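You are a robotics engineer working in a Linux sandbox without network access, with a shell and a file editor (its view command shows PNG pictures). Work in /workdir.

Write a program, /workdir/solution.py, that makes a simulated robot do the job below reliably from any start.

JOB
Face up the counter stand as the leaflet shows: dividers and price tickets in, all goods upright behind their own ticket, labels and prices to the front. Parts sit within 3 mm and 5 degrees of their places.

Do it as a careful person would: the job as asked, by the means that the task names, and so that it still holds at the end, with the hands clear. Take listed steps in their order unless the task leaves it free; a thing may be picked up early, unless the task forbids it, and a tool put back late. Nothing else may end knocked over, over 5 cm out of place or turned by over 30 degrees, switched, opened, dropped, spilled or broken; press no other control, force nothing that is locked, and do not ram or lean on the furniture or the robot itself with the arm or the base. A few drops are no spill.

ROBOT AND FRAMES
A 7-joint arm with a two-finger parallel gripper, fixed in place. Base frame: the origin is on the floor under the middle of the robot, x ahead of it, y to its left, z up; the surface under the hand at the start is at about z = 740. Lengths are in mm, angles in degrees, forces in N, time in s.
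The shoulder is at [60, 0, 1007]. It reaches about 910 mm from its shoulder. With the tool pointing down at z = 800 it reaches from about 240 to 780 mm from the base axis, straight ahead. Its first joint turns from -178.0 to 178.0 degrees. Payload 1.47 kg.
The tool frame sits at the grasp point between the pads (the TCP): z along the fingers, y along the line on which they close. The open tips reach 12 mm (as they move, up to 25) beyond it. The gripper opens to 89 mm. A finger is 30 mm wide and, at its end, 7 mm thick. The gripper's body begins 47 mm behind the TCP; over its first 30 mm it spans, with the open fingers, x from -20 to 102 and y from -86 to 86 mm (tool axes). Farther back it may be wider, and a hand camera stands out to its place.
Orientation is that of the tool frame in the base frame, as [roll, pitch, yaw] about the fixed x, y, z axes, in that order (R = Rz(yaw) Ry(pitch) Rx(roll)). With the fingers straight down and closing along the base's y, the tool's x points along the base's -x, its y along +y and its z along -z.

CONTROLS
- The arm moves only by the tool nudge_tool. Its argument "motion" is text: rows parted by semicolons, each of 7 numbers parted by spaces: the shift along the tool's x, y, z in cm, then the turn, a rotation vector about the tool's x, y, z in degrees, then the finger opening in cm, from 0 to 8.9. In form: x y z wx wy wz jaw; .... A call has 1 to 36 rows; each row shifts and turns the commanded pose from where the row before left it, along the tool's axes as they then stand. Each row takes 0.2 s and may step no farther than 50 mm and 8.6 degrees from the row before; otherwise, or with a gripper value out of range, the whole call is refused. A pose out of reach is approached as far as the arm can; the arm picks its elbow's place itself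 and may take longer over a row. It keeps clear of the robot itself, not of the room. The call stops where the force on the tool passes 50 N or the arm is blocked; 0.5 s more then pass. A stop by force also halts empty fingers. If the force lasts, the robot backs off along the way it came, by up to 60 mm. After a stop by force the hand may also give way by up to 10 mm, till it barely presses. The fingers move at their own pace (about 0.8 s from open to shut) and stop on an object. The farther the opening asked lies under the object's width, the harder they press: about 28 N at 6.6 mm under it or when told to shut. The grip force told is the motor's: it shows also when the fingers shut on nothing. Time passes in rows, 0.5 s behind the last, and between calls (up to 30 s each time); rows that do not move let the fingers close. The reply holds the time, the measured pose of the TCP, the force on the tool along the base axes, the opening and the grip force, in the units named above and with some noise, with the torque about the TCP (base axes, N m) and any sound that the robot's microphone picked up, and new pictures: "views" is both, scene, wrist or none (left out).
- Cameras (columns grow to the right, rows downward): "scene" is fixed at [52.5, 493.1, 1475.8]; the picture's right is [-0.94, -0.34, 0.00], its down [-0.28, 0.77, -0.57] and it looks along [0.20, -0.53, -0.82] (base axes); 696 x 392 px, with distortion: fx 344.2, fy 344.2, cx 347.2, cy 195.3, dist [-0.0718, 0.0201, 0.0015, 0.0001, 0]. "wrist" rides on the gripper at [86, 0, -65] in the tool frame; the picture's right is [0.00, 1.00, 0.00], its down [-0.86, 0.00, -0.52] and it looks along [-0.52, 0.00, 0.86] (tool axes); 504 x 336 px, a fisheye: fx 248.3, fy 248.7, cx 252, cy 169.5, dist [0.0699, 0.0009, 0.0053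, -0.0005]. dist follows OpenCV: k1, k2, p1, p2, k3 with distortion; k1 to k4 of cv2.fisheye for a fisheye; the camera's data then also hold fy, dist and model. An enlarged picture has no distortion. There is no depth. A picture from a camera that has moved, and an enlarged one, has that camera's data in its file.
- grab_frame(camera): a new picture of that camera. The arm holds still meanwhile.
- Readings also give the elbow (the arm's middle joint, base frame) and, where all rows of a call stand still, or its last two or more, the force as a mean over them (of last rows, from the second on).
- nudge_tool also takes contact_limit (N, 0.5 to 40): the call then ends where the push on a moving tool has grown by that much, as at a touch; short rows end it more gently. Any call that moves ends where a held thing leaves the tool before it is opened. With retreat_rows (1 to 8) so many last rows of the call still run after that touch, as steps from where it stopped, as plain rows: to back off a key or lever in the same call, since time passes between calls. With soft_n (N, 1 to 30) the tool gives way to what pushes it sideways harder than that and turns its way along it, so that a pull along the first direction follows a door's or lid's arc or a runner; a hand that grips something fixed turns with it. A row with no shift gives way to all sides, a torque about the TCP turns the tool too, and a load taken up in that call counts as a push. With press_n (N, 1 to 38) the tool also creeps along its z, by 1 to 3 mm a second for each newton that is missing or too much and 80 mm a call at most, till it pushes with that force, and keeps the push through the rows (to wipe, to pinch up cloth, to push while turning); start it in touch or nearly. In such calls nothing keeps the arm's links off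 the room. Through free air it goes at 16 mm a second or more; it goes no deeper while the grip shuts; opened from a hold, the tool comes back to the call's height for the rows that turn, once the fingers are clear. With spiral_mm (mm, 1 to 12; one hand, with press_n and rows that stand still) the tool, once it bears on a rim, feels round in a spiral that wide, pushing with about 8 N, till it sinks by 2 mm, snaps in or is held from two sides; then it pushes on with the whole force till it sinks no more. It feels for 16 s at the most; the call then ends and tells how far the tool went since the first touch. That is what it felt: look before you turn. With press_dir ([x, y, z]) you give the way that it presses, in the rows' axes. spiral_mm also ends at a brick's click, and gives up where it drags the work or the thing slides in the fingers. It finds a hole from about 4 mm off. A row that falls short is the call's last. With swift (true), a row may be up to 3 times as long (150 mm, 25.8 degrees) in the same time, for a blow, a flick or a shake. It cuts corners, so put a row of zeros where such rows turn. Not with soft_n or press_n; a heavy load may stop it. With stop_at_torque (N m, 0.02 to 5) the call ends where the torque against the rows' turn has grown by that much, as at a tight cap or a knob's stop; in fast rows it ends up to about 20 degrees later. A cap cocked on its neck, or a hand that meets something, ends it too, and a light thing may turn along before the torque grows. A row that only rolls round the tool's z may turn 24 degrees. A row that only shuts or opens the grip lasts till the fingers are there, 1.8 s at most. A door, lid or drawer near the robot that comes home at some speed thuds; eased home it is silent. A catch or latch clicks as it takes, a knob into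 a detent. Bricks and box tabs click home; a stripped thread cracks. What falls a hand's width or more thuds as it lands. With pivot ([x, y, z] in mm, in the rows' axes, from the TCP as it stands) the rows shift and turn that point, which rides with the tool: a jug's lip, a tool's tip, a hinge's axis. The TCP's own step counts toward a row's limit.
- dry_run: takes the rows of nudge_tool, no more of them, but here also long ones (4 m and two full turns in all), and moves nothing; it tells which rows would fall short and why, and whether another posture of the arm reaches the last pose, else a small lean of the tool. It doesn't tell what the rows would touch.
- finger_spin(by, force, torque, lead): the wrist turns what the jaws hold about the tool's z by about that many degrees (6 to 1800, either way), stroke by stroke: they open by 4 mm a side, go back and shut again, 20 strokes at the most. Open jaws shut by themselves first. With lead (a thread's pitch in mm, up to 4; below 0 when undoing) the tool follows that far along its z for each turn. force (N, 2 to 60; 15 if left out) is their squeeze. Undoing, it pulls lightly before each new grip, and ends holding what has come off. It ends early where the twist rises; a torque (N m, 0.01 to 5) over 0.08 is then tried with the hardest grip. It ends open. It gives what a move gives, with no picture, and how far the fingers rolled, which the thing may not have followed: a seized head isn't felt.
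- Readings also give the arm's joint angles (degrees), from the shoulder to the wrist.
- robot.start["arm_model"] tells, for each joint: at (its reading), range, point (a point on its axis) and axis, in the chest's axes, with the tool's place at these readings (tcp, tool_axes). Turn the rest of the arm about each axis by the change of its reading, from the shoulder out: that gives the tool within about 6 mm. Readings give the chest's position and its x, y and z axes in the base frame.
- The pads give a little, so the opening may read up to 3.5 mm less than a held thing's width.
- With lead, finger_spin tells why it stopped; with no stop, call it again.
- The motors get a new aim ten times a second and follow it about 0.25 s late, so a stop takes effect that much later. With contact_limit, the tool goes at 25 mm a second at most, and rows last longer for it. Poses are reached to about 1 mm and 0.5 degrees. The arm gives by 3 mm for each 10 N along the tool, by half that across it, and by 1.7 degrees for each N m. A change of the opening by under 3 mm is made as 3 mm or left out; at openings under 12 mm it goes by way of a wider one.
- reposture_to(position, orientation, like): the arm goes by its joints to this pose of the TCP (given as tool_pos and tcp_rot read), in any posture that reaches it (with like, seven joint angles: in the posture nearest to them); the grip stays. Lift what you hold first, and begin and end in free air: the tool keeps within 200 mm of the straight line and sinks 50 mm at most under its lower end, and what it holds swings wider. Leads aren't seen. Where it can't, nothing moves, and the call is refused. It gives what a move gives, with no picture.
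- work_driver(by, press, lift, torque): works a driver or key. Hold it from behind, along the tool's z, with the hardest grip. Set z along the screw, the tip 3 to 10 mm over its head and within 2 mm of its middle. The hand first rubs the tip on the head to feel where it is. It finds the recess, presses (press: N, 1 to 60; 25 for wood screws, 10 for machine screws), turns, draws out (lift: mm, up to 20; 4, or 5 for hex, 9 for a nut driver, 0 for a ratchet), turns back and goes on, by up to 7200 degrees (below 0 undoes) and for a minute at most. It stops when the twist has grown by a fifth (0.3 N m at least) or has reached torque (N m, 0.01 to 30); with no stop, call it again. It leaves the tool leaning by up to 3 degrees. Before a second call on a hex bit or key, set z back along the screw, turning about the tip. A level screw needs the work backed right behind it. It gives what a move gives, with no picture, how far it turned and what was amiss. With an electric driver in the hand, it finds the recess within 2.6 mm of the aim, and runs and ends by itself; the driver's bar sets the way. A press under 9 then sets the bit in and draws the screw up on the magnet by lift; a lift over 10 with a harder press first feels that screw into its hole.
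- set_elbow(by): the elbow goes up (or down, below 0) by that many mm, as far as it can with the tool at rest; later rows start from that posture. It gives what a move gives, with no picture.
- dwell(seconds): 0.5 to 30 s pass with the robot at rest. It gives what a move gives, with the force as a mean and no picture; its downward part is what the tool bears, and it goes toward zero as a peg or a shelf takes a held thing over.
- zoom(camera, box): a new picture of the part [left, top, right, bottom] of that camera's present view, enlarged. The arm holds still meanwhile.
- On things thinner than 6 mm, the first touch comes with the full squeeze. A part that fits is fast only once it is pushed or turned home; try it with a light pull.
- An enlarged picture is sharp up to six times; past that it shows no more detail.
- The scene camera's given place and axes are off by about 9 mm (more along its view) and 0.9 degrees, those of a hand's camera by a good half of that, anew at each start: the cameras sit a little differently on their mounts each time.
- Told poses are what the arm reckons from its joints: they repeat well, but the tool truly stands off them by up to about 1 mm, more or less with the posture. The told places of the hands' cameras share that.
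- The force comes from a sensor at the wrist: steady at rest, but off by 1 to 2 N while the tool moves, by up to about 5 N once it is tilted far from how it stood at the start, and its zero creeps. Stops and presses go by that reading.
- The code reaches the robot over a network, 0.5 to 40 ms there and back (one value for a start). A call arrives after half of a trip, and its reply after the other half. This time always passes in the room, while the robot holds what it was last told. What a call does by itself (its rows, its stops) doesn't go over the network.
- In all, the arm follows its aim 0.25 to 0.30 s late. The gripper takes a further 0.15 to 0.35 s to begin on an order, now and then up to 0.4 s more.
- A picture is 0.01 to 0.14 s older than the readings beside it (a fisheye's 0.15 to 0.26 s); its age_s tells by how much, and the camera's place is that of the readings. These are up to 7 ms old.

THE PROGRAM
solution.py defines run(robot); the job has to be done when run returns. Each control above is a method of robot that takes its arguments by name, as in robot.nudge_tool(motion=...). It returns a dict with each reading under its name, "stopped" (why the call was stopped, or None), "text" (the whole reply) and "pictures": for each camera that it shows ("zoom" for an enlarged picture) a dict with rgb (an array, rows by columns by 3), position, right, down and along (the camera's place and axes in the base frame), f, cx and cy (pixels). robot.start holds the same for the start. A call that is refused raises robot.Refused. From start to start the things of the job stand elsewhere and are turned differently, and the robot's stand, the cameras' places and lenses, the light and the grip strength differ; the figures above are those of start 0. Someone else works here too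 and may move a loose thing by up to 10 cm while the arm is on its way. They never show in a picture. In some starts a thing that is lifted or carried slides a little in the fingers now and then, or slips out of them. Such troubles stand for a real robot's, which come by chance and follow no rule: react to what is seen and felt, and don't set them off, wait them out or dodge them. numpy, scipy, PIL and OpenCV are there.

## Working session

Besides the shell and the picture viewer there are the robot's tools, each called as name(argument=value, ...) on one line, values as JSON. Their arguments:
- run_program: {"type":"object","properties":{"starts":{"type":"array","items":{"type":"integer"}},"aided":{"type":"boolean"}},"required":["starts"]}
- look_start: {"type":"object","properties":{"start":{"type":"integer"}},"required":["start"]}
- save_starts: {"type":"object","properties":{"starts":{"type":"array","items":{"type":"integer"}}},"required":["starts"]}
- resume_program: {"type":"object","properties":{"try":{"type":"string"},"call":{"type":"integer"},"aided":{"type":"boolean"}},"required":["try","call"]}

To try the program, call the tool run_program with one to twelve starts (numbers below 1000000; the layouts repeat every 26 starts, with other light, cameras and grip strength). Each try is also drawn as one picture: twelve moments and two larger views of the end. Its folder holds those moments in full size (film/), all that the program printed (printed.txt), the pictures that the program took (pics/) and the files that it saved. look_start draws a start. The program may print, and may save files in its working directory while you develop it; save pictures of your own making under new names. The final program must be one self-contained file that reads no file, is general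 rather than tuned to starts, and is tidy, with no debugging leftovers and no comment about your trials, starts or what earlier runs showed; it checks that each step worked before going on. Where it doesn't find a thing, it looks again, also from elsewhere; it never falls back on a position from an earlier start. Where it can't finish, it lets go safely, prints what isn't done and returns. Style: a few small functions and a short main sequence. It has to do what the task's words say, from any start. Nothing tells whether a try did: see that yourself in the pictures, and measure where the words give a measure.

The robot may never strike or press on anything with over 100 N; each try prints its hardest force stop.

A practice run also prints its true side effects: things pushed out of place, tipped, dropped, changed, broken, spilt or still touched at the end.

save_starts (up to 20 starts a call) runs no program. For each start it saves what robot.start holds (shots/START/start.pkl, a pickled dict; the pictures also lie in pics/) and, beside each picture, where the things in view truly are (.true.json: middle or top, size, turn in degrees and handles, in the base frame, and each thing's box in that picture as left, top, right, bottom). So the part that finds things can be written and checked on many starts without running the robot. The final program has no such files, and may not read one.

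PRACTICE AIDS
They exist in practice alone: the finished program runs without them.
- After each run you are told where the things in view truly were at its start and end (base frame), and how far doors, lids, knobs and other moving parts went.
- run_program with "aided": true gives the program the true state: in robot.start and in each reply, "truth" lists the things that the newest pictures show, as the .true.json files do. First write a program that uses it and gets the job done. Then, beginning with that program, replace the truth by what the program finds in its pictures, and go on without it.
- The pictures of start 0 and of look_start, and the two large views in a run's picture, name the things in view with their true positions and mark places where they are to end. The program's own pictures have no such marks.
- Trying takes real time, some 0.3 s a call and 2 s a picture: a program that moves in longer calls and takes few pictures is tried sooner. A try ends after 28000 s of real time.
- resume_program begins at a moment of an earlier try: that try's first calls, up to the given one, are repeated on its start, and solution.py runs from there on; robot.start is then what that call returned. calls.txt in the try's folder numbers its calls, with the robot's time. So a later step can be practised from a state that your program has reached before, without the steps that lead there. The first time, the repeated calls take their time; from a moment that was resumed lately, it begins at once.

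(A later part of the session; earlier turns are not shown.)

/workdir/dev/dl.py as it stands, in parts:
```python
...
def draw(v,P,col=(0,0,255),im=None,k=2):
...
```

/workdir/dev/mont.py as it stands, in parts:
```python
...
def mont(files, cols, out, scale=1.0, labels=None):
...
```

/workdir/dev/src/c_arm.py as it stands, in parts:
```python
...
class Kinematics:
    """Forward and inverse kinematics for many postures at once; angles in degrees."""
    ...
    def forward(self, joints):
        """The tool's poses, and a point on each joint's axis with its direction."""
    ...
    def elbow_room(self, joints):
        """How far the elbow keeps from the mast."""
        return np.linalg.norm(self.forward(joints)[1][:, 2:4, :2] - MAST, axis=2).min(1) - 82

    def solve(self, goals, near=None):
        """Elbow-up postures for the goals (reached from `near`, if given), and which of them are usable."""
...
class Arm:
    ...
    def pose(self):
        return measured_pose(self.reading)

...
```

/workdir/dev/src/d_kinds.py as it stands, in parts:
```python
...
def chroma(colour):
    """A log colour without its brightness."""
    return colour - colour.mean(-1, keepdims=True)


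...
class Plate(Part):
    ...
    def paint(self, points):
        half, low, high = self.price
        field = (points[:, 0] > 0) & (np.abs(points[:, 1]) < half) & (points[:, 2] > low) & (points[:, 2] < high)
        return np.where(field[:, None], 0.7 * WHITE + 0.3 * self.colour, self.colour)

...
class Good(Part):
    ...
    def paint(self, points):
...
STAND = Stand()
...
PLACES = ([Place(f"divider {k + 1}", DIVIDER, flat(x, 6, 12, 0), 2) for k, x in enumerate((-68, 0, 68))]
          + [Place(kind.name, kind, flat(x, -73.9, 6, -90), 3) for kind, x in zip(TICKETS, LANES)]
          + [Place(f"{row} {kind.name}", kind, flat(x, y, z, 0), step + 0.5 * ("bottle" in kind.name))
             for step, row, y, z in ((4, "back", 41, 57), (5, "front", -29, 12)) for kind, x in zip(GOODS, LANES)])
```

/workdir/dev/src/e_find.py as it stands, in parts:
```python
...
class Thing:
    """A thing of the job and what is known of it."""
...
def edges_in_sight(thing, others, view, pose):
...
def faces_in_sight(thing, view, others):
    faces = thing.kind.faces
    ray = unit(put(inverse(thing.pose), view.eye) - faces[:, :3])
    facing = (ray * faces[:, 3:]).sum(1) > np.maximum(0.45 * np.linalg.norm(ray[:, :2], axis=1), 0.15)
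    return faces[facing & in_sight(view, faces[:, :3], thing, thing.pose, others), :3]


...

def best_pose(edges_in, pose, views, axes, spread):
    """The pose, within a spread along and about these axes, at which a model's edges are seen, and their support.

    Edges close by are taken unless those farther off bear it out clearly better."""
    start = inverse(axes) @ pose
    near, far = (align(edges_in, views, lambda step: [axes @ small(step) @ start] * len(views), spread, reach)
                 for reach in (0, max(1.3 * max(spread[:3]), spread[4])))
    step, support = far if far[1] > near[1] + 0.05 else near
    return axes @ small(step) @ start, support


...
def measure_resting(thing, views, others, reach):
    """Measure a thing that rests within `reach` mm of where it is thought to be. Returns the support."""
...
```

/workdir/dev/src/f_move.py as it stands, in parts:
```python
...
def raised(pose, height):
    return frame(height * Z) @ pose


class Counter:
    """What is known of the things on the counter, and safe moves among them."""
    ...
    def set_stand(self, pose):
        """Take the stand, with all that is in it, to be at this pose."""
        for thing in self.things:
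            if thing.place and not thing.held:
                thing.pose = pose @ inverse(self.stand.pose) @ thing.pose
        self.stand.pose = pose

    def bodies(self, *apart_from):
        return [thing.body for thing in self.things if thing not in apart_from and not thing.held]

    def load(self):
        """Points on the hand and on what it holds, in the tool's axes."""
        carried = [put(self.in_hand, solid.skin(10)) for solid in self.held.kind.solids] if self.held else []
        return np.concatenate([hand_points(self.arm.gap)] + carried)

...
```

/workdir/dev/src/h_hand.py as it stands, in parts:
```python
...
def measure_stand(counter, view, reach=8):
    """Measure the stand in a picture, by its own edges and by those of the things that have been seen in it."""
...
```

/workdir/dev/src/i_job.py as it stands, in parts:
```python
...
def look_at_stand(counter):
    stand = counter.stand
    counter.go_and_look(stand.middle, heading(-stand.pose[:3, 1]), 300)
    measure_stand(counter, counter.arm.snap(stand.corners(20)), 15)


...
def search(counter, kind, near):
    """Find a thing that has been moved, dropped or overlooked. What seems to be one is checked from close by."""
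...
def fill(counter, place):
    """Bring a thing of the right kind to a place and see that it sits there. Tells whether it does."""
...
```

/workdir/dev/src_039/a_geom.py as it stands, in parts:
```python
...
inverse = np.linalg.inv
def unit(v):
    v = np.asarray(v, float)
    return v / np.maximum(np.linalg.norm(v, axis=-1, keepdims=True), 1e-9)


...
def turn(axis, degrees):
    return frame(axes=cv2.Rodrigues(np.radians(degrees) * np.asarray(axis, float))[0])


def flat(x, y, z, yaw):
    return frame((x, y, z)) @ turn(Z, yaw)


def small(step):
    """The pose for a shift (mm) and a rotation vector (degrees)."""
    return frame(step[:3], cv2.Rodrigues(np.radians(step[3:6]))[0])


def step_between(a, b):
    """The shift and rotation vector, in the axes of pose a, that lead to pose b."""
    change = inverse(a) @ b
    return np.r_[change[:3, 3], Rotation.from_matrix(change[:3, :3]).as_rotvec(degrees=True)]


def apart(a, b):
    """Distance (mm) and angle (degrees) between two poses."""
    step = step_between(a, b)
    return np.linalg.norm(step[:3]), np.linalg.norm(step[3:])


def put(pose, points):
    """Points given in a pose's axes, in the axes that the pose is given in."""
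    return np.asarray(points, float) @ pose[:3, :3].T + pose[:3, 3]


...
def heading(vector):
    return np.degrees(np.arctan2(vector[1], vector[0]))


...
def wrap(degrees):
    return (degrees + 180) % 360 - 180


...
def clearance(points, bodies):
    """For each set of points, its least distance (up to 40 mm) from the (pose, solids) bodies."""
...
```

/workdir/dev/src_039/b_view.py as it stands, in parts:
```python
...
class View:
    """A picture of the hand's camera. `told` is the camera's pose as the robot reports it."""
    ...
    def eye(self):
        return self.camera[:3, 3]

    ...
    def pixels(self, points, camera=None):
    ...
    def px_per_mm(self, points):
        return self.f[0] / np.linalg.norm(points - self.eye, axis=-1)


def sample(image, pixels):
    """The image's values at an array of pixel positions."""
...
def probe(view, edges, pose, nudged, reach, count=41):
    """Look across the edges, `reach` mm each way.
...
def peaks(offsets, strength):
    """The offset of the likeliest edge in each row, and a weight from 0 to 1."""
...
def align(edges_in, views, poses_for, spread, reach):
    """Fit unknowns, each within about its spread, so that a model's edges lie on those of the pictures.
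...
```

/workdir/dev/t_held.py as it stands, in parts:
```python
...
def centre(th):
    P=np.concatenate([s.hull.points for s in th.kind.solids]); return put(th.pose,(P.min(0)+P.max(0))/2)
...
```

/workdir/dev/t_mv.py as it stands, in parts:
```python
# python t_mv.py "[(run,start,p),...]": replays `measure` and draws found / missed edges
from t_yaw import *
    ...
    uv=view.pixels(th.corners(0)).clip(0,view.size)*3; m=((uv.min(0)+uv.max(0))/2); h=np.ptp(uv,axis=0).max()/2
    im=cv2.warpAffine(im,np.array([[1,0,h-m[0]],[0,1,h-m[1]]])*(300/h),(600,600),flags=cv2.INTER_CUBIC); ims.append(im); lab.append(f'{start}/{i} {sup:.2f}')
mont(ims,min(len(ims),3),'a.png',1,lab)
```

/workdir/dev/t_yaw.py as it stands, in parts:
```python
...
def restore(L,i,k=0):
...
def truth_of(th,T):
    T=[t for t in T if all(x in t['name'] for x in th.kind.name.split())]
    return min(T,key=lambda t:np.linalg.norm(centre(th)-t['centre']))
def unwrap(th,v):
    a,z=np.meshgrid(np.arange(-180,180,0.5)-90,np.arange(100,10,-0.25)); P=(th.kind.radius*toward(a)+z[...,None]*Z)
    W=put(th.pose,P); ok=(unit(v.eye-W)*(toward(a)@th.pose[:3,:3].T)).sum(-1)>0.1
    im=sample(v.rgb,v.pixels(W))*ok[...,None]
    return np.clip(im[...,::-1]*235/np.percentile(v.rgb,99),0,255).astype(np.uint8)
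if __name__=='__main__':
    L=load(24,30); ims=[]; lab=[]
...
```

View /workdir/dev/a.png

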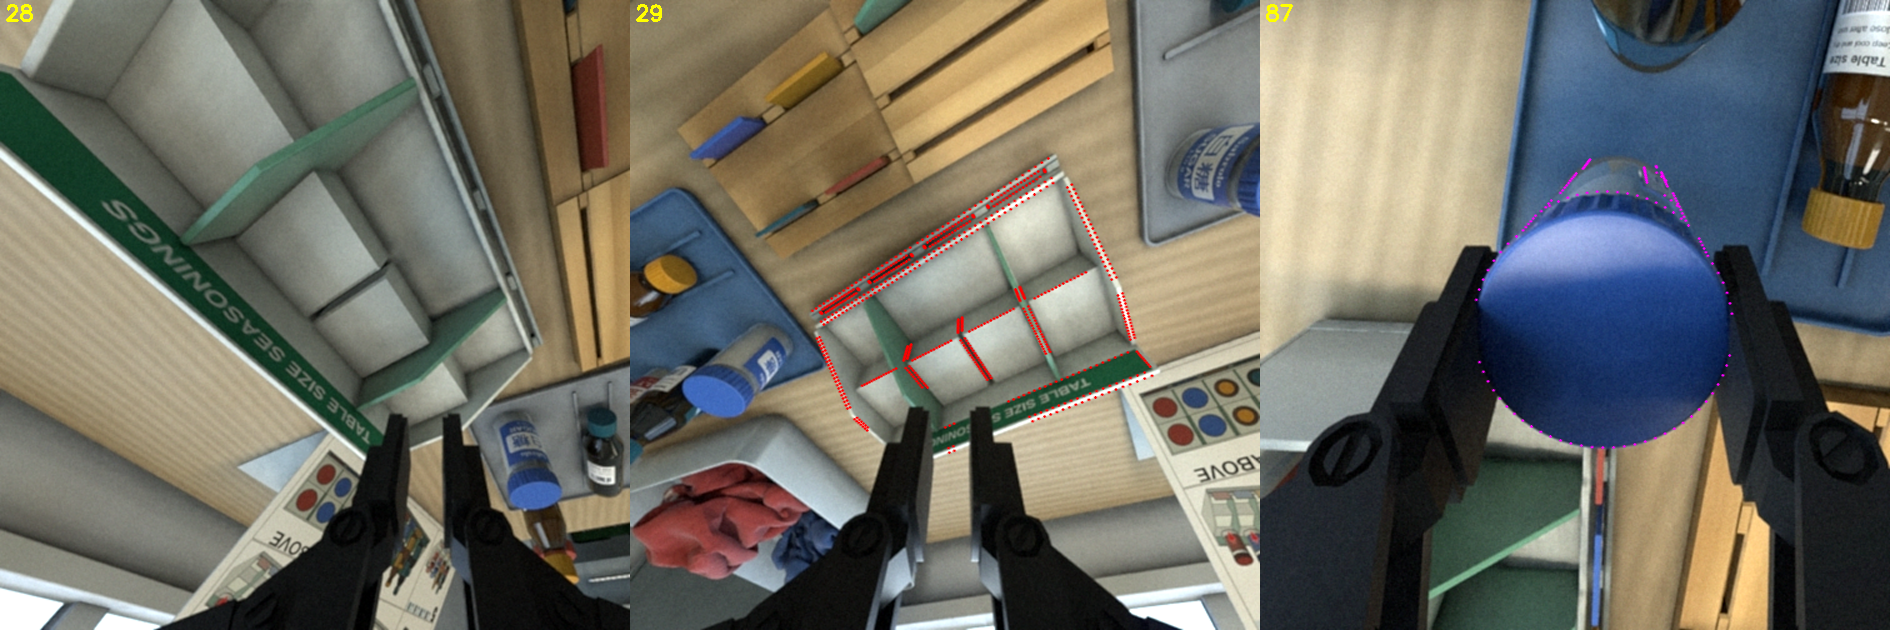

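```bash
cd /workdir/dev; export OMP_NUM_THREADS=1 OPENBLAS_NUM_THREADS=1; cat > t_sv.py <<'E'
# python t_sv.py "[(run,start,p),...]": replays measure_stand and draws found / missed edges
from t_yaw import *
G=fill.__globals__; _bp=best_pose; got=[]
def bp(edges_in,pose,views,axes,spread):
    r=_bp(edges_in,pose,views,axes,spread); got[:]=[edges_in(views[0],pose),*r]; return r
G['best_pose']=bp
def replay(L,i):
    k=[s['name'] for s in L[i]['calls']].index('measure_stand'); c,name,args,kw=restore(L,i,k)
    for t in c.things: t.views=t.vn
    try: measure_stand(c,*args)
    except Lost: pass
    return c,args[0],*got
if __name__=='__main__':
  ims=[]; lab=[]; cache={}
  for run,start,i in eval(sys.argv[1]):
    if (run,start) not in cache: cache.clear(); cache[run,start]=load(run,start)
    L=cache[run,start]; c,view,E,pose,sup=replay(L,i); th=c.stand; th.pose=pose
    t=truth_of(th,L[i]['truth']); print(start,i,round(sup,2),(centre(th)-t['centre'])@turn(Z,t['yaw'])[:3,:3],wrap(heading(pose[:3,0])-t['yaw']).round(1))
    off,s,sh=probe(view,E,th.pose,np.array([th.pose]),0.8); miss,w=peaks(off,s); ok=(w>.25)&(abs(miss)<off[:,-1]*.45)
    im=draw(view,put(th.pose,E[ok,:3]),(0,255,0),k=3); draw(view,put(th.pose,E[~ok,:3]),(0,0,255),im,k=3)
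    im=cv2.resize(im,None,fx=900/max(im.shape),fy=900/max(im.shape),interpolation=cv2.INTER_AREA); ims.append(im); lab.append(f'{start}/{i} {sup:.2f}')
  mont(ims,min(len(ims),2),'a.png',1,lab)
E
python t_sv.py "[(42,113,28),(42,2,126)]"
```

```text
113 28 0.39 [-0.4 -0.7 -0.3] 0.0
2 126 0.39 [ 0.2 -0.2 -1. ] -0.2
```

View /workdir/dev/a.png

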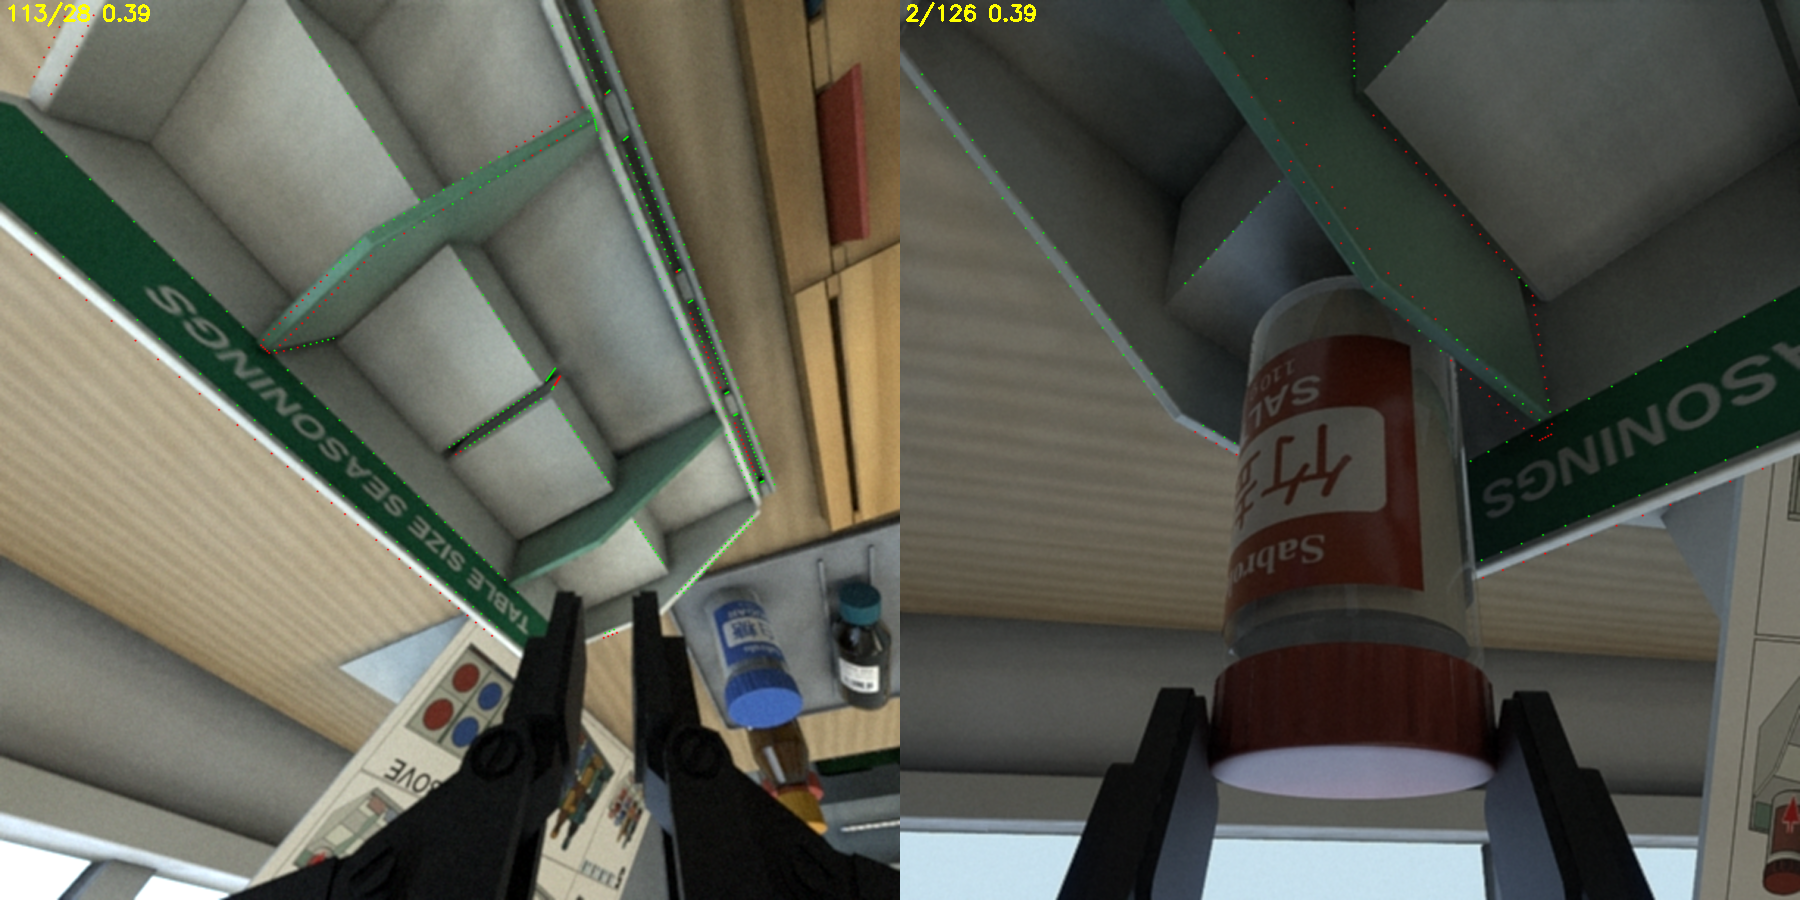

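```bash
cd /workdir/dev; export OMP_NUM_THREADS=1 OPENBLAS_NUM_THREADS=1; cat > t_mount.py <<'E'
from t_yaw import *
for run,start in eval(sys.argv[1]):
    L=load(run,start); S=[]
    for i,p in enumerate(L):
        N=[s['name'] for s in p.get('calls',[])]
        if N==['measure_stand']:
            c,name,args,kw=restore(L,i); t=truth_of(c.stand,p['truth']); S.append((i,c,args[0],tuple(t['centre'])))
    key=collections.Counter(s[3] for s in S).most_common(1)[0][0]; S=[s for s in S if s[3]==key][:16]
    views=[s[2] for s in S]; pose=S[-1][1].stand.pose
    E={}
    for i,c,v,_ in S:
        c.set_stand(pose); e=edges_in_sight(c.stand,c.bodies(c.stand),v,pose); E[id(v)]=e[clearance(put(pose,e[:,None,:3]),c.bodies(c.stand))>1.2]
    def per_view(tag):
        R=[]
        for v in views:
            st,sup=align(lambda v,p:E[id(v)],[v],lambda s:[pose@small(s)],(3,3,2.9,.01,.01,1),0); R.append(np.r_[st[:3],st[5],sup])
        R=np.array(R); print('  ',tag,'mean',R.mean(0),'sd',R.std(0),'minsup',R[:,4].min().round(2))
    print(run,start,len(S),'z',pose[2,3].round(2),'mount',step_between(np.eye(4),L[0]['mount'])); per_view('before')
    M=L[0]['mount']
    cal=[View(L[n],M,89) for n in range(6,11)]
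    if tuple(truth_of(S[0][1].stand,L[8]['truth'])['centre'])==key:
        for v in cal: E[id(v)]=edges_in_sight(Thing(STAND,pose),[],v,pose)
    else: cal=[]
    A=views+cal; tot=np.zeros(6)
    for _ in range(2):
        pf=lambda s:[v.camera@inverse(v.camera@small(s[6:]))@pose@small(s[:6]) for v in A]
        st,sup=align(lambda v,p:E[id(v)],A,pf,(5,5,5,.1,.1,1,5,5,5,1,1,1),2); pose=pose@small(st[:6]); tot+=st[6:]
        for v in A: v.camera=v.camera@small(st[6:])
    print('   change',tot,'z',pose[2,3].round(2),'sup',round(sup,2)); per_view('after ')
E
(python t_mount.py "[(42,113),(42,2),(42,73)]" > /tmp/o1 2>&1 &); python t_mount.py "[(42,110),(39,78),(39,98)]"; sleep 5; cat /tmp/o1
```

```text
42 110 16 z 740.16 mount [ 0.5  1.9 -3.1 -0.   0.3 -0.3]
   before mean [-0.1 -0.5  0.2  0.   0.9] sd [0.2 0.3 0.3 0.  0.1] minsup 0.77
   change [ 0.5  0.7  0.   0.1 -0.1  0. ] z 740.46 sup 0.85
   after  mean [ 0.  -0.   0.  -0.   0.9] sd [0.1 0.1 0.2 0.  0.1] minsup 0.78
39 78 16 z 740.2 mount [ 1.4 -2.4 -2.6 -0.3  0.  -0.5]
   before mean [ 0.1  0.1 -0.1  0.1  0.9] sd [0.4 0.3 0.2 0.  0. ] minsup 0.81
   change [ 0.6  0.2  0.1  0.  -0.1  0.2] z 740.12 sup 0.82
   after  mean [ 0.1 -0.  -0.  -0.   0.9] sd [0.1 0.1 0.2 0.  0. ] minsup 0.81
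39 98 16 z 740.19 mount [ 5.8 -4.8 -1.9 -0.  -0.4  0.3]
   before mean [-0.3 -0.1 -0.   0.1  0.9] sd [0.3 0.4 0.2 0.  0. ] minsup 0.77
   change [ 0.7  0.2  0.1  0.  -0.2  0.2] z 740.18 sup 0.81
   after  mean [ 0.   0.  -0.  -0.   0.9] sd [0.2 0.1 0.1 0.  0. ] minsup 0.78
42 113 16 z 739.41 mount [ 4.7  1.5  9.2 -0.2  0.3  0.1]
   before mean [-0.4  0.1 -0.2 -0.1  0.8] sd [0.3 0.2 0.2 0.  0.1] minsup 0.7
   change [ 0.  -0.3 -0.1 -0.1 -0.   0. ] z 739.35 sup 0.74
   after  mean [-0.  -0.  -0.1  0.   0.8] sd [0.2 0.2 0.2 0.  0.1] minsup 0.7
42 2 16 z 738.77 mount [-2.4 -3.6 -1.   0.1 -0.2 -0.4]
   before mean [-1.1  0.9 -0.1  0.5  0.9] sd [0.2 0.2 0.2 0.  0. ] minsup 0.86
   change [-0.1 -0.6 -0.1 -0.1  0.1 -0.2] z 738.72 sup 0.85
   after  mean [ 0.   0.  -0.   0.   0.9] sd [0.2 0.1 0.2 0.  0. ] minsup 0.86
42 73 16 z 739.86 mount [ 2.6  2.7 -1.5  0.4 -0.1 -0.1]
   before mean [-0.6  0.1 -0.1  0.   0.9] sd [0.5 0.2 0.3 0.  0.1] minsup 0.63
   change [-0.2  0.1  0.1  0.   0.1  0. ] z 739.72 sup 0.83
   after  mean [ 0.1 -0.  -0.1 -0.   0.9] sd [0.5 0.2 0.3 0.  0.1] minsup 0.63
```

```bash
cd /workdir/dev; export OMP_NUM_THREADS=1 OPENBLAS_NUM_THREADS=1; cat > t_f.py <<'E'
from t_yaw import *
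for run,start in eval(sys.argv[1]):
    L=load(run,start); S=[]
    for i,p in enumerate(L):
        N=[s['name'] for s in p.get('calls',[])]
        if N==['measure_stand']:
            c,name,args,kw=restore(L,i); t=truth_of(c.stand,p['truth']); S.append((i,c,args[0],tuple(t['centre'])))
    key=collections.Counter(s[3] for s in S).most_common(1)[0][0]; S=[s for s in S if s[3]==key][:12]
    views=[s[2] for s in S]; pose0=S[-1][1].stand.pose; E={}; M=L[0]['mount']
    for i,c,v,_ in S:
        c.set_stand(pose0); e=edges_in_sight(c.stand,c.bodies(c.stand),v,pose0); E[id(v)]=e[clearance(put(pose0,e[:,None,:3]),c.bodies(c.stand))>1.2]
    cal=[View(L[n],M,89) for n in range(6,11)]
    if tuple(truth_of(S[0][1].stand,L[8]['truth'])['centre'])==key:
        for v in cal: E[id(v)]=edges_in_sight(Thing(STAND,pose0),[],v,pose0)
    else: cal=[]
    A=views+cal; base=[(v.camera,v.f) for v in A]; out=[]
    for k in (0.99,0.995,1,1.005,1.01):
        for v,(cam,f) in zip(A,base): v.camera,v.f=cam,f*k
        pose=pose0
        for _ in range(2):
            pf=lambda s:[v.camera@inverse(v.camera@small(s[6:]))@pose@small(s[:6]) for v in A]
            st,sup=align(lambda v,p:E[id(v)],A,pf,(5,5,5,.1,.1,1,5,5,5,1,1,1),2); pose=pose@small(st[:6])
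            for v in A: v.camera=v.camera@small(st[6:])
        m=np.concatenate([(lambda o:(lambda mw:np.minimum(np.abs(mw[0]),.6)[mw[1]>.25])(peaks(o[0],o[1])))(probe(v,E[id(v)],pose,np.array([pose]),1.5)) for v in A])
        out.append(f'{k}: sup {sup:.2f} miss {m.mean():.3f} z {pose[2,3]:.1f}')
    print(run,start,' | '.join(out),flush=True)
E
(python t_f.py "[(42,113),(42,2),(42,73)]" > /tmp/o1 2>&1 &); python t_f.py "[(42,110),(39,78),(39,98)]"; sleep 8; cat /tmp/o1
```

```text
42 110 0.99: sup 0.81 miss 0.302 z 740.6 | 0.995: sup 0.81 miss 0.283 z 740.5 | 1: sup 0.86 miss 0.269 z 740.5 | 1.005: sup 0.84 miss 0.273 z 740.4 | 1.01: sup 0.79 miss 0.286 z 740.4
39 78 0.99: sup 0.77 miss 0.336 z 740.3 | 0.995: sup 0.79 miss 0.314 z 740.2 | 1: sup 0.83 miss 0.300 z 740.1 | 1.005: sup 0.78 miss 0.304 z 740.0 | 1.01: sup 0.78 miss 0.312 z 739.8
39 98 0.99: sup 0.76 miss 0.321 z 740.4 | 0.995: sup 0.76 miss 0.296 z 740.3 | 1: sup 0.81 miss 0.281 z 740.2 | 1.005: sup 0.80 miss 0.290 z 740.1 | 1.01: sup 0.77 miss 0.307 z 740.0
42 113 0.99: sup 0.70 miss 0.367 z 739.4 | 0.995: sup 0.71 miss 0.352 z 739.4 | 1: sup 0.73 miss 0.342 z 739.3 | 1.005: sup 0.82 miss 0.337 z 739.2 | 1.01: sup 0.73 miss 0.345 z 739.1
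42 2 0.99: sup 0.86 miss 0.300 z 738.0 | 0.995: sup 0.86 miss 0.296 z 738.1 | 1: sup 0.87 miss 0.296 z 738.1 | 1.005: sup 0.87 miss 0.299 z 738.2 | 1.01: sup 0.87 miss 0.306 z 738.3
42 73 0.99: sup 0.75 miss 0.351 z 739.9 | 0.995: sup 0.77 miss 0.327 z 739.8 | 1: sup 0.82 miss 0.305 z 739.7 | 1.005: sup 0.86 miss 0.303 z 739.6 | 1.01: sup 0.80 miss 0.317 z 739.5
```

```bash
cd /workdir/dev; export OMP_NUM_THREADS=1 OPENBLAS_NUM_THREADS=1; cat > t_ins.py <<'E'
# error of placed goods relative to the stand, for variants
from t_yaw import *
import t_sv
G=fill.__globals__
out=[]
for run,start in eval(sys.argv[1]):
    L=load(run,start); R=[]
    for i,p in enumerate(L):
        N=[s['name'] for s in p.get('calls',[])]
        if N==['measure_stand'] and [s['name'] for s in L[i+1].get('calls',[])][:1]==['measure'] if i+1<len(L) else False:
            c2,_,(th,view,_r),_=restore(L,i+1,-1)
            if not (th.place and isinstance(th.kind,Good) and th.faced): continue
            row=[]
            for zs in (0.01,2):
                c,v,E,pose,sup=t_sv.replay(L,i)
                if zs>1:
                    pose,sup=t_sv._bp(lambda *_:E,pose,[v],pose,(2,2,zs,.01,.01,1))
                dz=pose[2,3]-c2.stand.pose[2,3]; t=copy.copy(th); t.pose=raised(th.pose,dz)
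                measure_resting(t,[view],c2.bodies(th),2)
                ts,tt=truth_of(c.stand,p['truth']),truth_of(t,p['truth']); c.stand.pose=pose
                row.append(np.r_[(((centre(t)-tt['centre'])-(centre(c.stand)-ts['centre']))@pose[:3,:3])[:2],dz])
            R.append(row)
    R=np.array(R); print(run,start,len(R),*[f'mean {R[:,k].mean(0)} sd {R[:,k].std(0)} |' for k in (0,1)],flush=True)
E
(python t_ins.py "[(42,113),(42,2),(42,73),(39,2),(39,73)]" > /tmp/o1 2>&1 &); python t_ins.py "[(42,110),(39,78),(39,98),(36,69),(36,86),(36,87)]"; sleep 8; cat /tmp/o1
```

```text
42 110 10 mean [-0.2 -0.4  0. ] sd [0.3 0.5 0. ] | mean [-0.2 -0.4  0. ] sd [0.3 0.4 0.2] |
39 78 8 mean [-0.3 -0.6  0. ] sd [0.3 0.6 0. ] | mean [-0.2 -0.6 -0. ] sd [0.2 0.6 0.2] |
39 98 8 mean [-0.5 -0.9  0. ] sd [0.4 0.7 0. ] | mean [-0.4 -0.9  0. ] sd [0.3 0.7 0.2] |
36 69 9 mean [ 0.  -0.6 -0. ] sd [0.4 0.4 0. ] | mean [-0.  -0.5 -0.1] sd [0.4 0.4 0.2] |
36 86 11 mean [-0.7  0.   0. ] sd [0.4 0.7 0. ] | mean [-0.7  0.   0. ] sd [0.4 0.7 0.1] |
36 87 8 mean [-0.1  0.1 -0. ] sd [0.3 0.3 0. ] | mean [-0.   0.2 -0.3] sd [0.3 0.3 0.1] |
42 113 9 mean [-0.2  0.   0. ] sd [0.2 0.5 0. ] | mean [-0.2  0.  -0. ] sd [0.2 0.4 0.2] |
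42 2 17 mean [ 0.  -0.9  0. ] sd [0.3 0.4 0. ] | mean [ 0.  -0.9 -0.1] sd [0.3 0.4 0.2] |
42 73 8 mean [ 0.2 -0.5  0. ] sd [0.2 0.2 0. ] | mean [ 0.2 -0.4 -0.2] sd [0.2 0.2 0.2] |
39 2 12 mean [-0.3 -0.5  0. ] sd [0.3 0.3 0. ] | mean [-0.4 -0.5 -0.1] sd [0.3 0.4 0.3] |
39 73 8 mean [ 0.3 -0.3  0. ] sd [0.3 0.3 0. ] | mean [ 0.4 -0.2 -0.1] sd [0.3 0.3 0.2] |
```

```bash
cd /workdir/dev; cat > t_hy.py <<'E'
import glob,re,sys,numpy as np
np.set_printoptions(precision=1,suppress=True,linewidth=200)
rows=[]
for f in sorted(glob.glob('/workdir/runs/0[3-9]*/log.txt')):
    if int(f.split('/')[-2][:3])<int(sys.argv[1]): continue
    cur=None
    for l in open(f):
        m=re.search(r'PLAN (.*) (direct|stage) lean (\d+) side (-?\d+)',l)
        if m:
            cur=[] if m.group(2)=='direct' and ('jar' in l or 'bottle' in l) else None
            if cur is not None: rows.append((f.split('/')[-2],m.group(1),m.group(3),m.group(4),cur))
        if cur is None: continue
        m=re.search(r'measure .* True .* yaw (\S+) tilt',l)
        if m and not cur: cur.append((float(m.group(1)),0))
        m=re.search(r'held .* slid \[(.*?)\] err .* yaw (\S+) tilt',l)
        if m and cur: cur.append((float(m.group(2)),np.array(m.group(1).split(),float)[5]))
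rows=[r for r in rows if len(r[4])==5]; A=np.array([r[4] for r in rows])
print(len(A),'err rms',np.sqrt((A[...,0]**2).mean(0)),'max',np.abs(A[...,0]).max(0))
real=A[:,-1,0]+A[:,-1,1]*1-A[:,0,0]
print('without update: rms',np.sqrt(((A[:,-1,0]+A[:,-1,1])**2).mean()).round(2),np.abs(A[:,-1,0]+A[:,-1,1]).max())
for r,a in zip(rows,A):
    if max(abs(a[-1,0]),abs(a[-1,0]+a[-1,1]))>2.2: print(*r[:4],a[:,0],a[:,1])
E
python t_hy.py 36
```

```text
101 err rms [11.3 11.  11.  11.  10.9] max [113.4 110.3 110.  110.2 108.8]
without update: rms 11.28 112.6
036_start86 front vinegar bottle 0 60 [ 5.7  4.6 -0.6 -2.1 -0.8] [0.  1.1 6.3 7.3 6.5]
039_start2 front soy sauce bottle 11 45 [ 0.2 -1.2  0.3 -1.7 -2.4] [0.  1.6 0.1 1.5 2.3]
039_start73 front sugar jar 11 90 [0.4 0.8 0.6 1.6 1. ] [ 0.  -0.4 -0.1  2.8  3.2]
039_start78 back soy sauce bottle 0 150 [0.2 1.2 0.9 2.2 2.7] [ 0.  -1.3 -1.  -2.1 -2.7]
039_start78 back vinegar bottle 0 165 [1.  0.6 0.6 0.7 1.4] [0.  0.2 0.2 0.2 2.5]
039_start98 back vinegar bottle 0 -165 [ 0.3 -0.9  0.1 -0.8  2.4] [ 0.   1.  -3.  -2.6 -5.3]
039_start98 front sugar jar 0 105 [ 1.3  1.6  1.7 -0.1 -0.1] [ 0.  -0.5 -0.6 -2.5 -2.3]
042_start110 back salt jar 11 75 [-0.8  0.1 -0.1 -0.2 -0.1] [ 0.  -0.8 -0.6  3.3  3.7]
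042_start110 front soy sauce bottle 0 -135 [-113.4 -110.3 -110.  -110.2 -108.8] [ 0.  -3.  -3.3 -3.3 -3.8]
042_start113 back vinegar bottle 32 150 [ 0.6 -0.6 -1.5 -1.1 -3. ] [0.  1.2 1.9 2.  3.6]
042_start2 back salt jar 32 45 [-2.  -1.7 -1.8 -0.1 -0. ] [ 0.  -0.8 -0.7 -1.7 -2.3]
042_start2 back salt jar 32 60 [-1.6 -3.9 -3.4 -4.4 -4.4] [0.  1.8 1.3 2.3 2.3]
042_start2 front sugar jar 22 105 [-0.5 -0.7 -0.7 -2.2 -3. ] [0.  0.5 0.6 2.6 3.2]
042_start2 front sugar jar 32 105 [0.6 2.4 3.  2.1 2.4] [ 0.  -1.  -1.7 -1.3 -1.7]
042_start73 front vinegar bottle 11 105 [-0.4 -0.1  0.   0.4 -1.9] [ 0.  -0.3 -0.4 -3.5 -2.1]
```

```bash
cd /workdir/dev; export OMP_NUM_THREADS=1 OPENBLAS_NUM_THREADS=1; python - <<'E'
from t_yaw import *
L=load(42,113); s=L[87]['calls'][-1]; c,*_=restore(L,87); k=Kinematics(L[0]['start'])
pl=[p for p in PLACES if p.name=='back sugar jar'][0]
for h in (18,60,63,73,83,100,103,113):
    T=raised(c.stand.pose@pl.pose,h)@inverse(c.in_hand); j,u=k.solve(T); print(h,j,u,k.elbow_room(j),apart(k.forward(j)[0][0],T))
E
grep -n "soy sauce bottle" ../runs/042_start110/log.txt | tail -14 | cut -c1-150
```

```text
18 [[ 41.7  52.1   0.1  51.4  21.6  72.4 -80. ]] [ True] [251.5] (np.float64(4.2537719614005497e-13), np.float64(4.481050234516384e-14))
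60 [[ 41.5  53.    0.   43.2  20.9  79.3 -77.5]] [ True] [254.2] (np.float64(5.684341886080801e-13), np.float64(1.4198185241517473e-13))
63 [[ 41.4  53.1   0.   42.3  20.9  79.9 -77.3]] [ True] [254.7] (np.float64(1.5210262245386334e-12), np.float64(2.135753385866682e-13))
73 [[ 41.4  54.    0.   39.2  20.8  82.  -76.5]] [ True] [256.8] (np.float64(1.1074988722573429e-11), np.float64(1.879849685012616e-12))
83 [[ 41.3  55.4   0.   35.1  20.7  84.6 -75.7]] [False] [260.] (np.float64(3.447632971264551e-10), np.float64(5.896168381868773e-11))
100 [[ 40.5  59.2   2.2  30.   18.7  89.9 -73.4]] [False] [269.6] (np.float64(34.64004109856931), np.float64(4.36059074742385))
103 [[ 40.4  59.6   2.8  30.   18.1  90.6 -73.1]] [False] [270.8] (np.float64(44.236661959772334), np.float64(5.599513694042612))
113 [[ 40.   60.8   4.6  30.   16.6  93.2 -71.9]] [False] [274.1] (np.float64(74.22505086085792), np.float64(9.56256191918167))
290:  1195 #767  p158    measure soy sauce bottle True 0.72  err [ 0.7  0.8 -0.2] yaw 1.0 tilt 0.0/0
291:  1195 #767  p158    measure soy sauce bottle True 0.71 faced err [ 0.7  0.8 -0. ] yaw -113.2 tilt 0.0/0
292:  1195 #767  p158  PLAN front soy sauce bottle direct lean 0 side -135 tipz 120
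293:  1206 #774  p159    measure soy sauce bottle True 0.50 0.55 faced err [ 0.6  1.  -0.6] yaw -113.4 tilt 0.0/0
304:  1257 #803  p165    measure soy sauce bottle True 0.70  err [ 0.   1.  -0.1] yaw -109.2 tilt 0.0/0
305:  1257 #803  p165    measure soy sauce bottle True 0.73 faced err [ 0.   1.  -0.1] yaw 1.3 tilt 0.0/0
306:  1257 #803  p165  SITS front soy sauce bottle False [ -2.8  -1.9   0.1   0.    0.  110.5]
307:  1257 #803  p165  PLAN front soy sauce bottle direct lean 0 side 120 tipz 120
308:  1274 #812  p166    measure soy sauce bottle True 0.78 0.74 faced err [ 0.2  0.9 -0.1] yaw 0.6 tilt 0.0/0
319:  1322 #841  p172    measure soy sauce bottle True 0.81  err [-1.1 -0.3 -0.2] yaw 0.9 tilt 0.0/0
320:  1322 #841  p172    measure soy sauce bottle True 0.78 faced err [-1.1 -0.2 -0.1] yaw -0.2 tilt 0.0/0
321:  1322 #841  p172  SITS front soy sauce bottle True [-0.3 -0.5  0.   0.   0.  -1.1]
330:  1338 #850  p174  SITS front soy sauce bottle True [-0.1 -0.6  0.1  0.   0.  -2.2]
331:  1338 #850  p174  SITS back soy sauce bottle True [-0.6 -0.1  0.1  0.   0.  -0.3]
```

```bash
cd /workdir/dev; export OMP_NUM_THREADS=1 OPENBLAS_NUM_THREADS=1; cat > t_rp.py <<'E'
from t_yaw import *
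ims=[]
for run,start,i in eval(sys.argv[1]):
    L=load(run,start); c,name,(th,view,reach),kw=restore(L,i,0); others=c.bodies(th); measure_resting(th,[view],others,reach)
    t=truth_of(th,L[i]['truth']); th.pose=flat(*th.pose[:3,3],t['yaw']); thing=th
    points, turns = faces_in_sight(thing, view, others), np.array(thing.kind.turns)
    columns = np.unique(points[:, :2].round(1), axis=0, return_inverse=True)[1].ravel()
    def contrasts(colours):
        light = colours.mean(1)
        light -= (np.bincount(columns, light) / np.bincount(columns))[columns]
        values = np.r_[light, 0.75 * chroma(colours - colours.mean(0)).ravel()]
        return values / np.sqrt(values @ values + 0.05 ** 2 * len(light))
    blurred = cv2.GaussianBlur(view.log, (0, 0), 0.7 * view.px_per_mm(thing.middle))
    seen = contrasts(sample(blurred, view.pixels(put(thing.pose, points))))
    scores = np.array([seen @ contrasts(thing.kind.paint(put(turn(Z, -angle), points))) for angle in turns])
    print(len(points),scores.max().round(2),turns[scores.argmax()],(scores[::3]*100).round().astype(int))
    ims+=[draw(view,put(th.pose,points)[::7],k=1.4),cv2.resize(unwrap(th,view),(720,360))]
mont(ims,2,'a.png',1,list(range(len(ims))))
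E
python t_rp.py "[(42,110,158)]"
```

```text
522 0.3 243 [  0  11  10  18  18   7  -2   2   5   4   4   4   5   5   6   9   4  -4  -3  -1 -12 -14  -7   0   0  10  25  30  20  17  18  18  18  19  21  16   5   9   6   0]
```

View /workdir/dev/a.png

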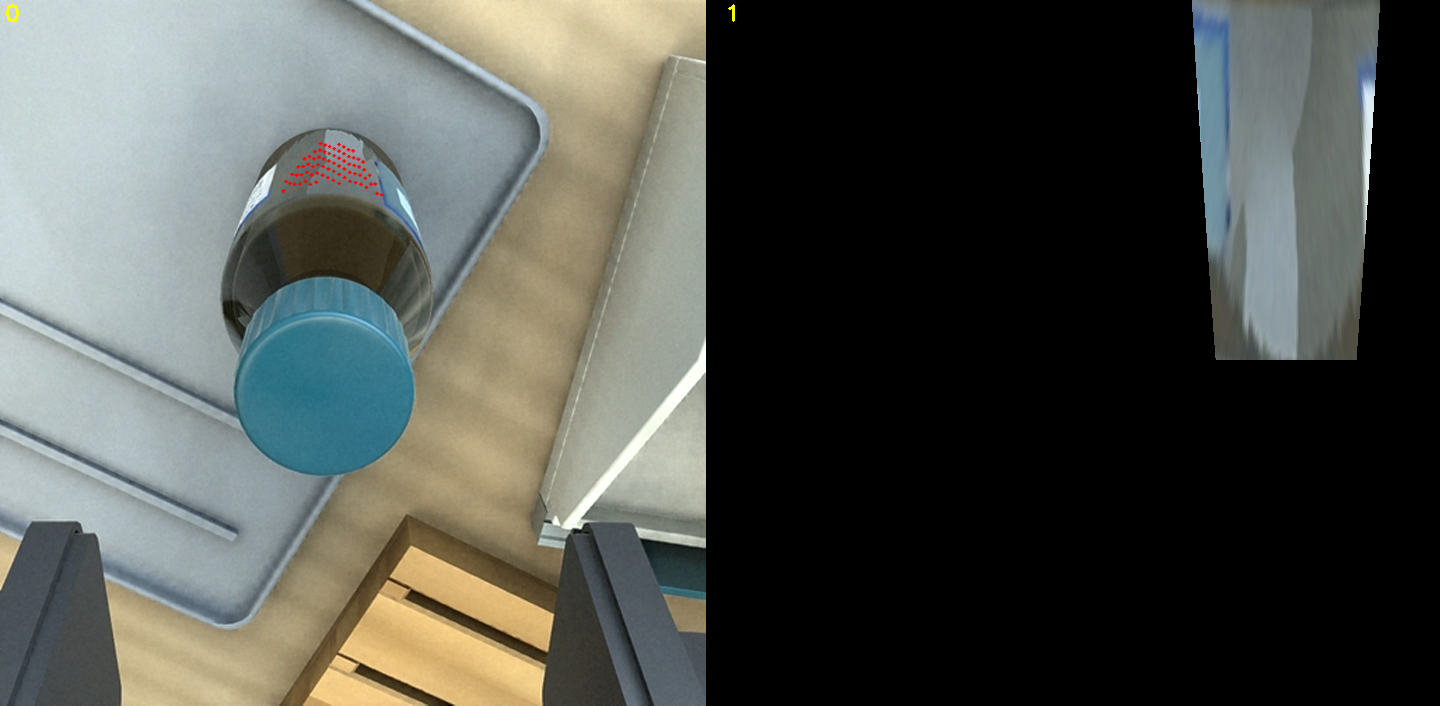

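```bash
cd /workdir/dev; export OMP_NUM_THREADS=1 OPENBLAS_NUM_THREADS=1; cat > t_rp2.py <<'E'
from t_yaw import *
for run,start in eval(sys.argv[1]):
  L=load(run,start)
  for i,p in enumerate(L):
    C=p.get('calls',[])
    if not C or C[0]['name']!='measure' or C[0]['args'][2]!=8: continue
    c,name,(th,view,reach),kw=restore(L,i,0); others=c.bodies(th)
    if len(th.kind.turns)<2 or measure_resting(th,[view],others,reach)<.5 or not th.upright: continue
    t=truth_of(th,L[i]['truth']); thing=th
    points, turns = faces_in_sight(thing, view, others), np.array(thing.kind.turns)
    if len(points)<120: continue
    columns = np.unique(points[:, :2].round(1), axis=0, return_inverse=True)[1].ravel()
    def contrasts(colours):
        light = colours.mean(1)
        light -= (np.bincount(columns, light) / np.bincount(columns))[columns]
        values = np.r_[light, 0.75 * chroma(colours - colours.mean(0)).ravel()]
        return values / np.sqrt(values @ values + 0.05 ** 2 * len(light))
    blurred = cv2.GaussianBlur(view.log, (0, 0), 0.7 * view.px_per_mm(thing.middle))
    seen = contrasts(sample(blurred, view.pixels(put(thing.pose, points))))
    scores = np.array([seen @ contrasts(thing.kind.paint(put(turn(Z, -angle), points))) for angle in turns])
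    best, behind = turns[scores.argmax()], scores.max() - scores
    clear = (behind >= np.clip((np.abs(wrap(turns - best)) - 15) / 250, 0, 0.08)).all()
    err=wrap(heading(th.pose[:3,0])+best-t['yaw']+90*('ticket' in th.kind.name))
    print(start,i,th.kind.name.replace(' ','_'),int(bool(th.place)),len(points),round(scores.max(),2),int(clear),round(err),round(np.degrees(np.arccos(unit(view.eye-th.middle)[2]))),flush=True)
E
(python t_rp2.py "[(42,113),(42,2),(42,73),(39,2),(39,73)]" > /tmp/o1 2>&1 &); python t_rp2.py "[(42,110),(39,78),(39,98),(36,69),(36,86),(36,87)]" > /tmp/o2; sleep 15; cat /tmp/o1 /tmp/o2 > /tmp/o3; wc -l /tmp/o3; sort -k6 -n /tmp/o3 | awk '$6<0.5 && $7==1' | head -50;  awk '$7==1{n++} END{print n}' /tmp/o3
```

```text
395 /tmp/o3
110 38 salt_ticket 0 350 0.0 1 0 42
110 47 sugar_ticket 0 350 -0.0 1 0 42
110 56 vinegar_ticket 0 350 0.0 1 0 42
110 65 soy_sauce_ticket 0 350 -0.0 1 0 42
113 40 salt_ticket 0 350 0.0 1 0 29
113 49 soy_sauce_ticket 0 350 -0.0 1 0 29
113 66 vinegar_ticket 0 350 -0.0 1 0 42
2 109 soy_sauce_ticket 0 350 0.0 1 0 43
2 69 salt_ticket 0 350 0.0 1 0 30
2 77 sugar_ticket 0 350 -0.0 1 0 43
2 99 vinegar_ticket 0 350 -0.0 1 0 43
69 38 soy_sauce_ticket 0 350 -0.0 1 1 41
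69 47 vinegar_ticket 0 350 -0.0 1 1 41
73 112 soy_sauce_ticket 0 350 0.0 1 0 29
73 121 vinegar_ticket 0 350 -0.0 1 0 42
73 138 salt_ticket 0 350 -0.0 1 0 29
73 38 soy_sauce_ticket 0 350 -0.0 1 0 29
73 47 vinegar_ticket 0 350 0.0 1 0 42
78 38 soy_sauce_ticket 0 350 -0.0 1 1 43
78 63 salt_ticket 0 350 -0.0 1 1 43
78 71 salt_ticket 0 350 -0.0 1 1 43
78 73 salt_ticket 0 350 -0.0 1 0 30
86 43 soy_sauce_ticket 0 350 0.0 1 0 43
86 52 vinegar_ticket 0 350 0.0 1 0 43
86 71 salt_ticket 0 350 -0.0 1 0 43
87 62 salt_ticket 0 350 -0.0 1 0 30
98 38 soy_sauce_ticket 0 350 -0.0 1 0 43
98 47 vinegar_ticket 0 350 0.0 1 0 43
98 56 sugar_ticket 0 350 0.0 1 0 43
98 65 salt_ticket 0 350 0.0 1 0 43
78 72 salt_ticket 0 350 0.09 1 -1 30
78 74 salt_ticket 0 350 0.18 1 2 43
110 158 soy_sauce_bottle 0 520 0.3 1 -116 16
86 63 sugar_ticket 0 350 0.32 1 0 17
113 130 salt_jar 0 1296 0.33 1 -1 42
2 248 soy_sauce_bottle 0 734 0.34 1 1 17
2 118 salt_jar 0 1368 0.35 1 -1 43
2 121 salt_jar 0 1368 0.35 1 0 43
2 205 salt_jar 0 1332 0.35 1 0 43
87 130 salt_jar 0 1296 0.36 1 0 43
78 55 sugar_ticket 0 350 0.37 1 1 17
98 109 sugar_jar 0 1332 0.37 1 3 44
110 113 salt_jar 0 1332 0.38 1 -1 42
2 101 vinegar_ticket 0 350 0.38 1 0 42
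73 122 vinegar_ticket 0 350 0.38 1 0 41
73 129 salt_jar 0 1332 0.38 1 -1 42
98 106 sugar_jar 0 1332 0.38 1 3 43
73 139 salt_ticket 0 350 0.39 1 0 41
78 93 salt_jar 0 1224 0.39 1 -1 31
98 57 sugar_ticket 0 350 0.39 1 0 17
338
```

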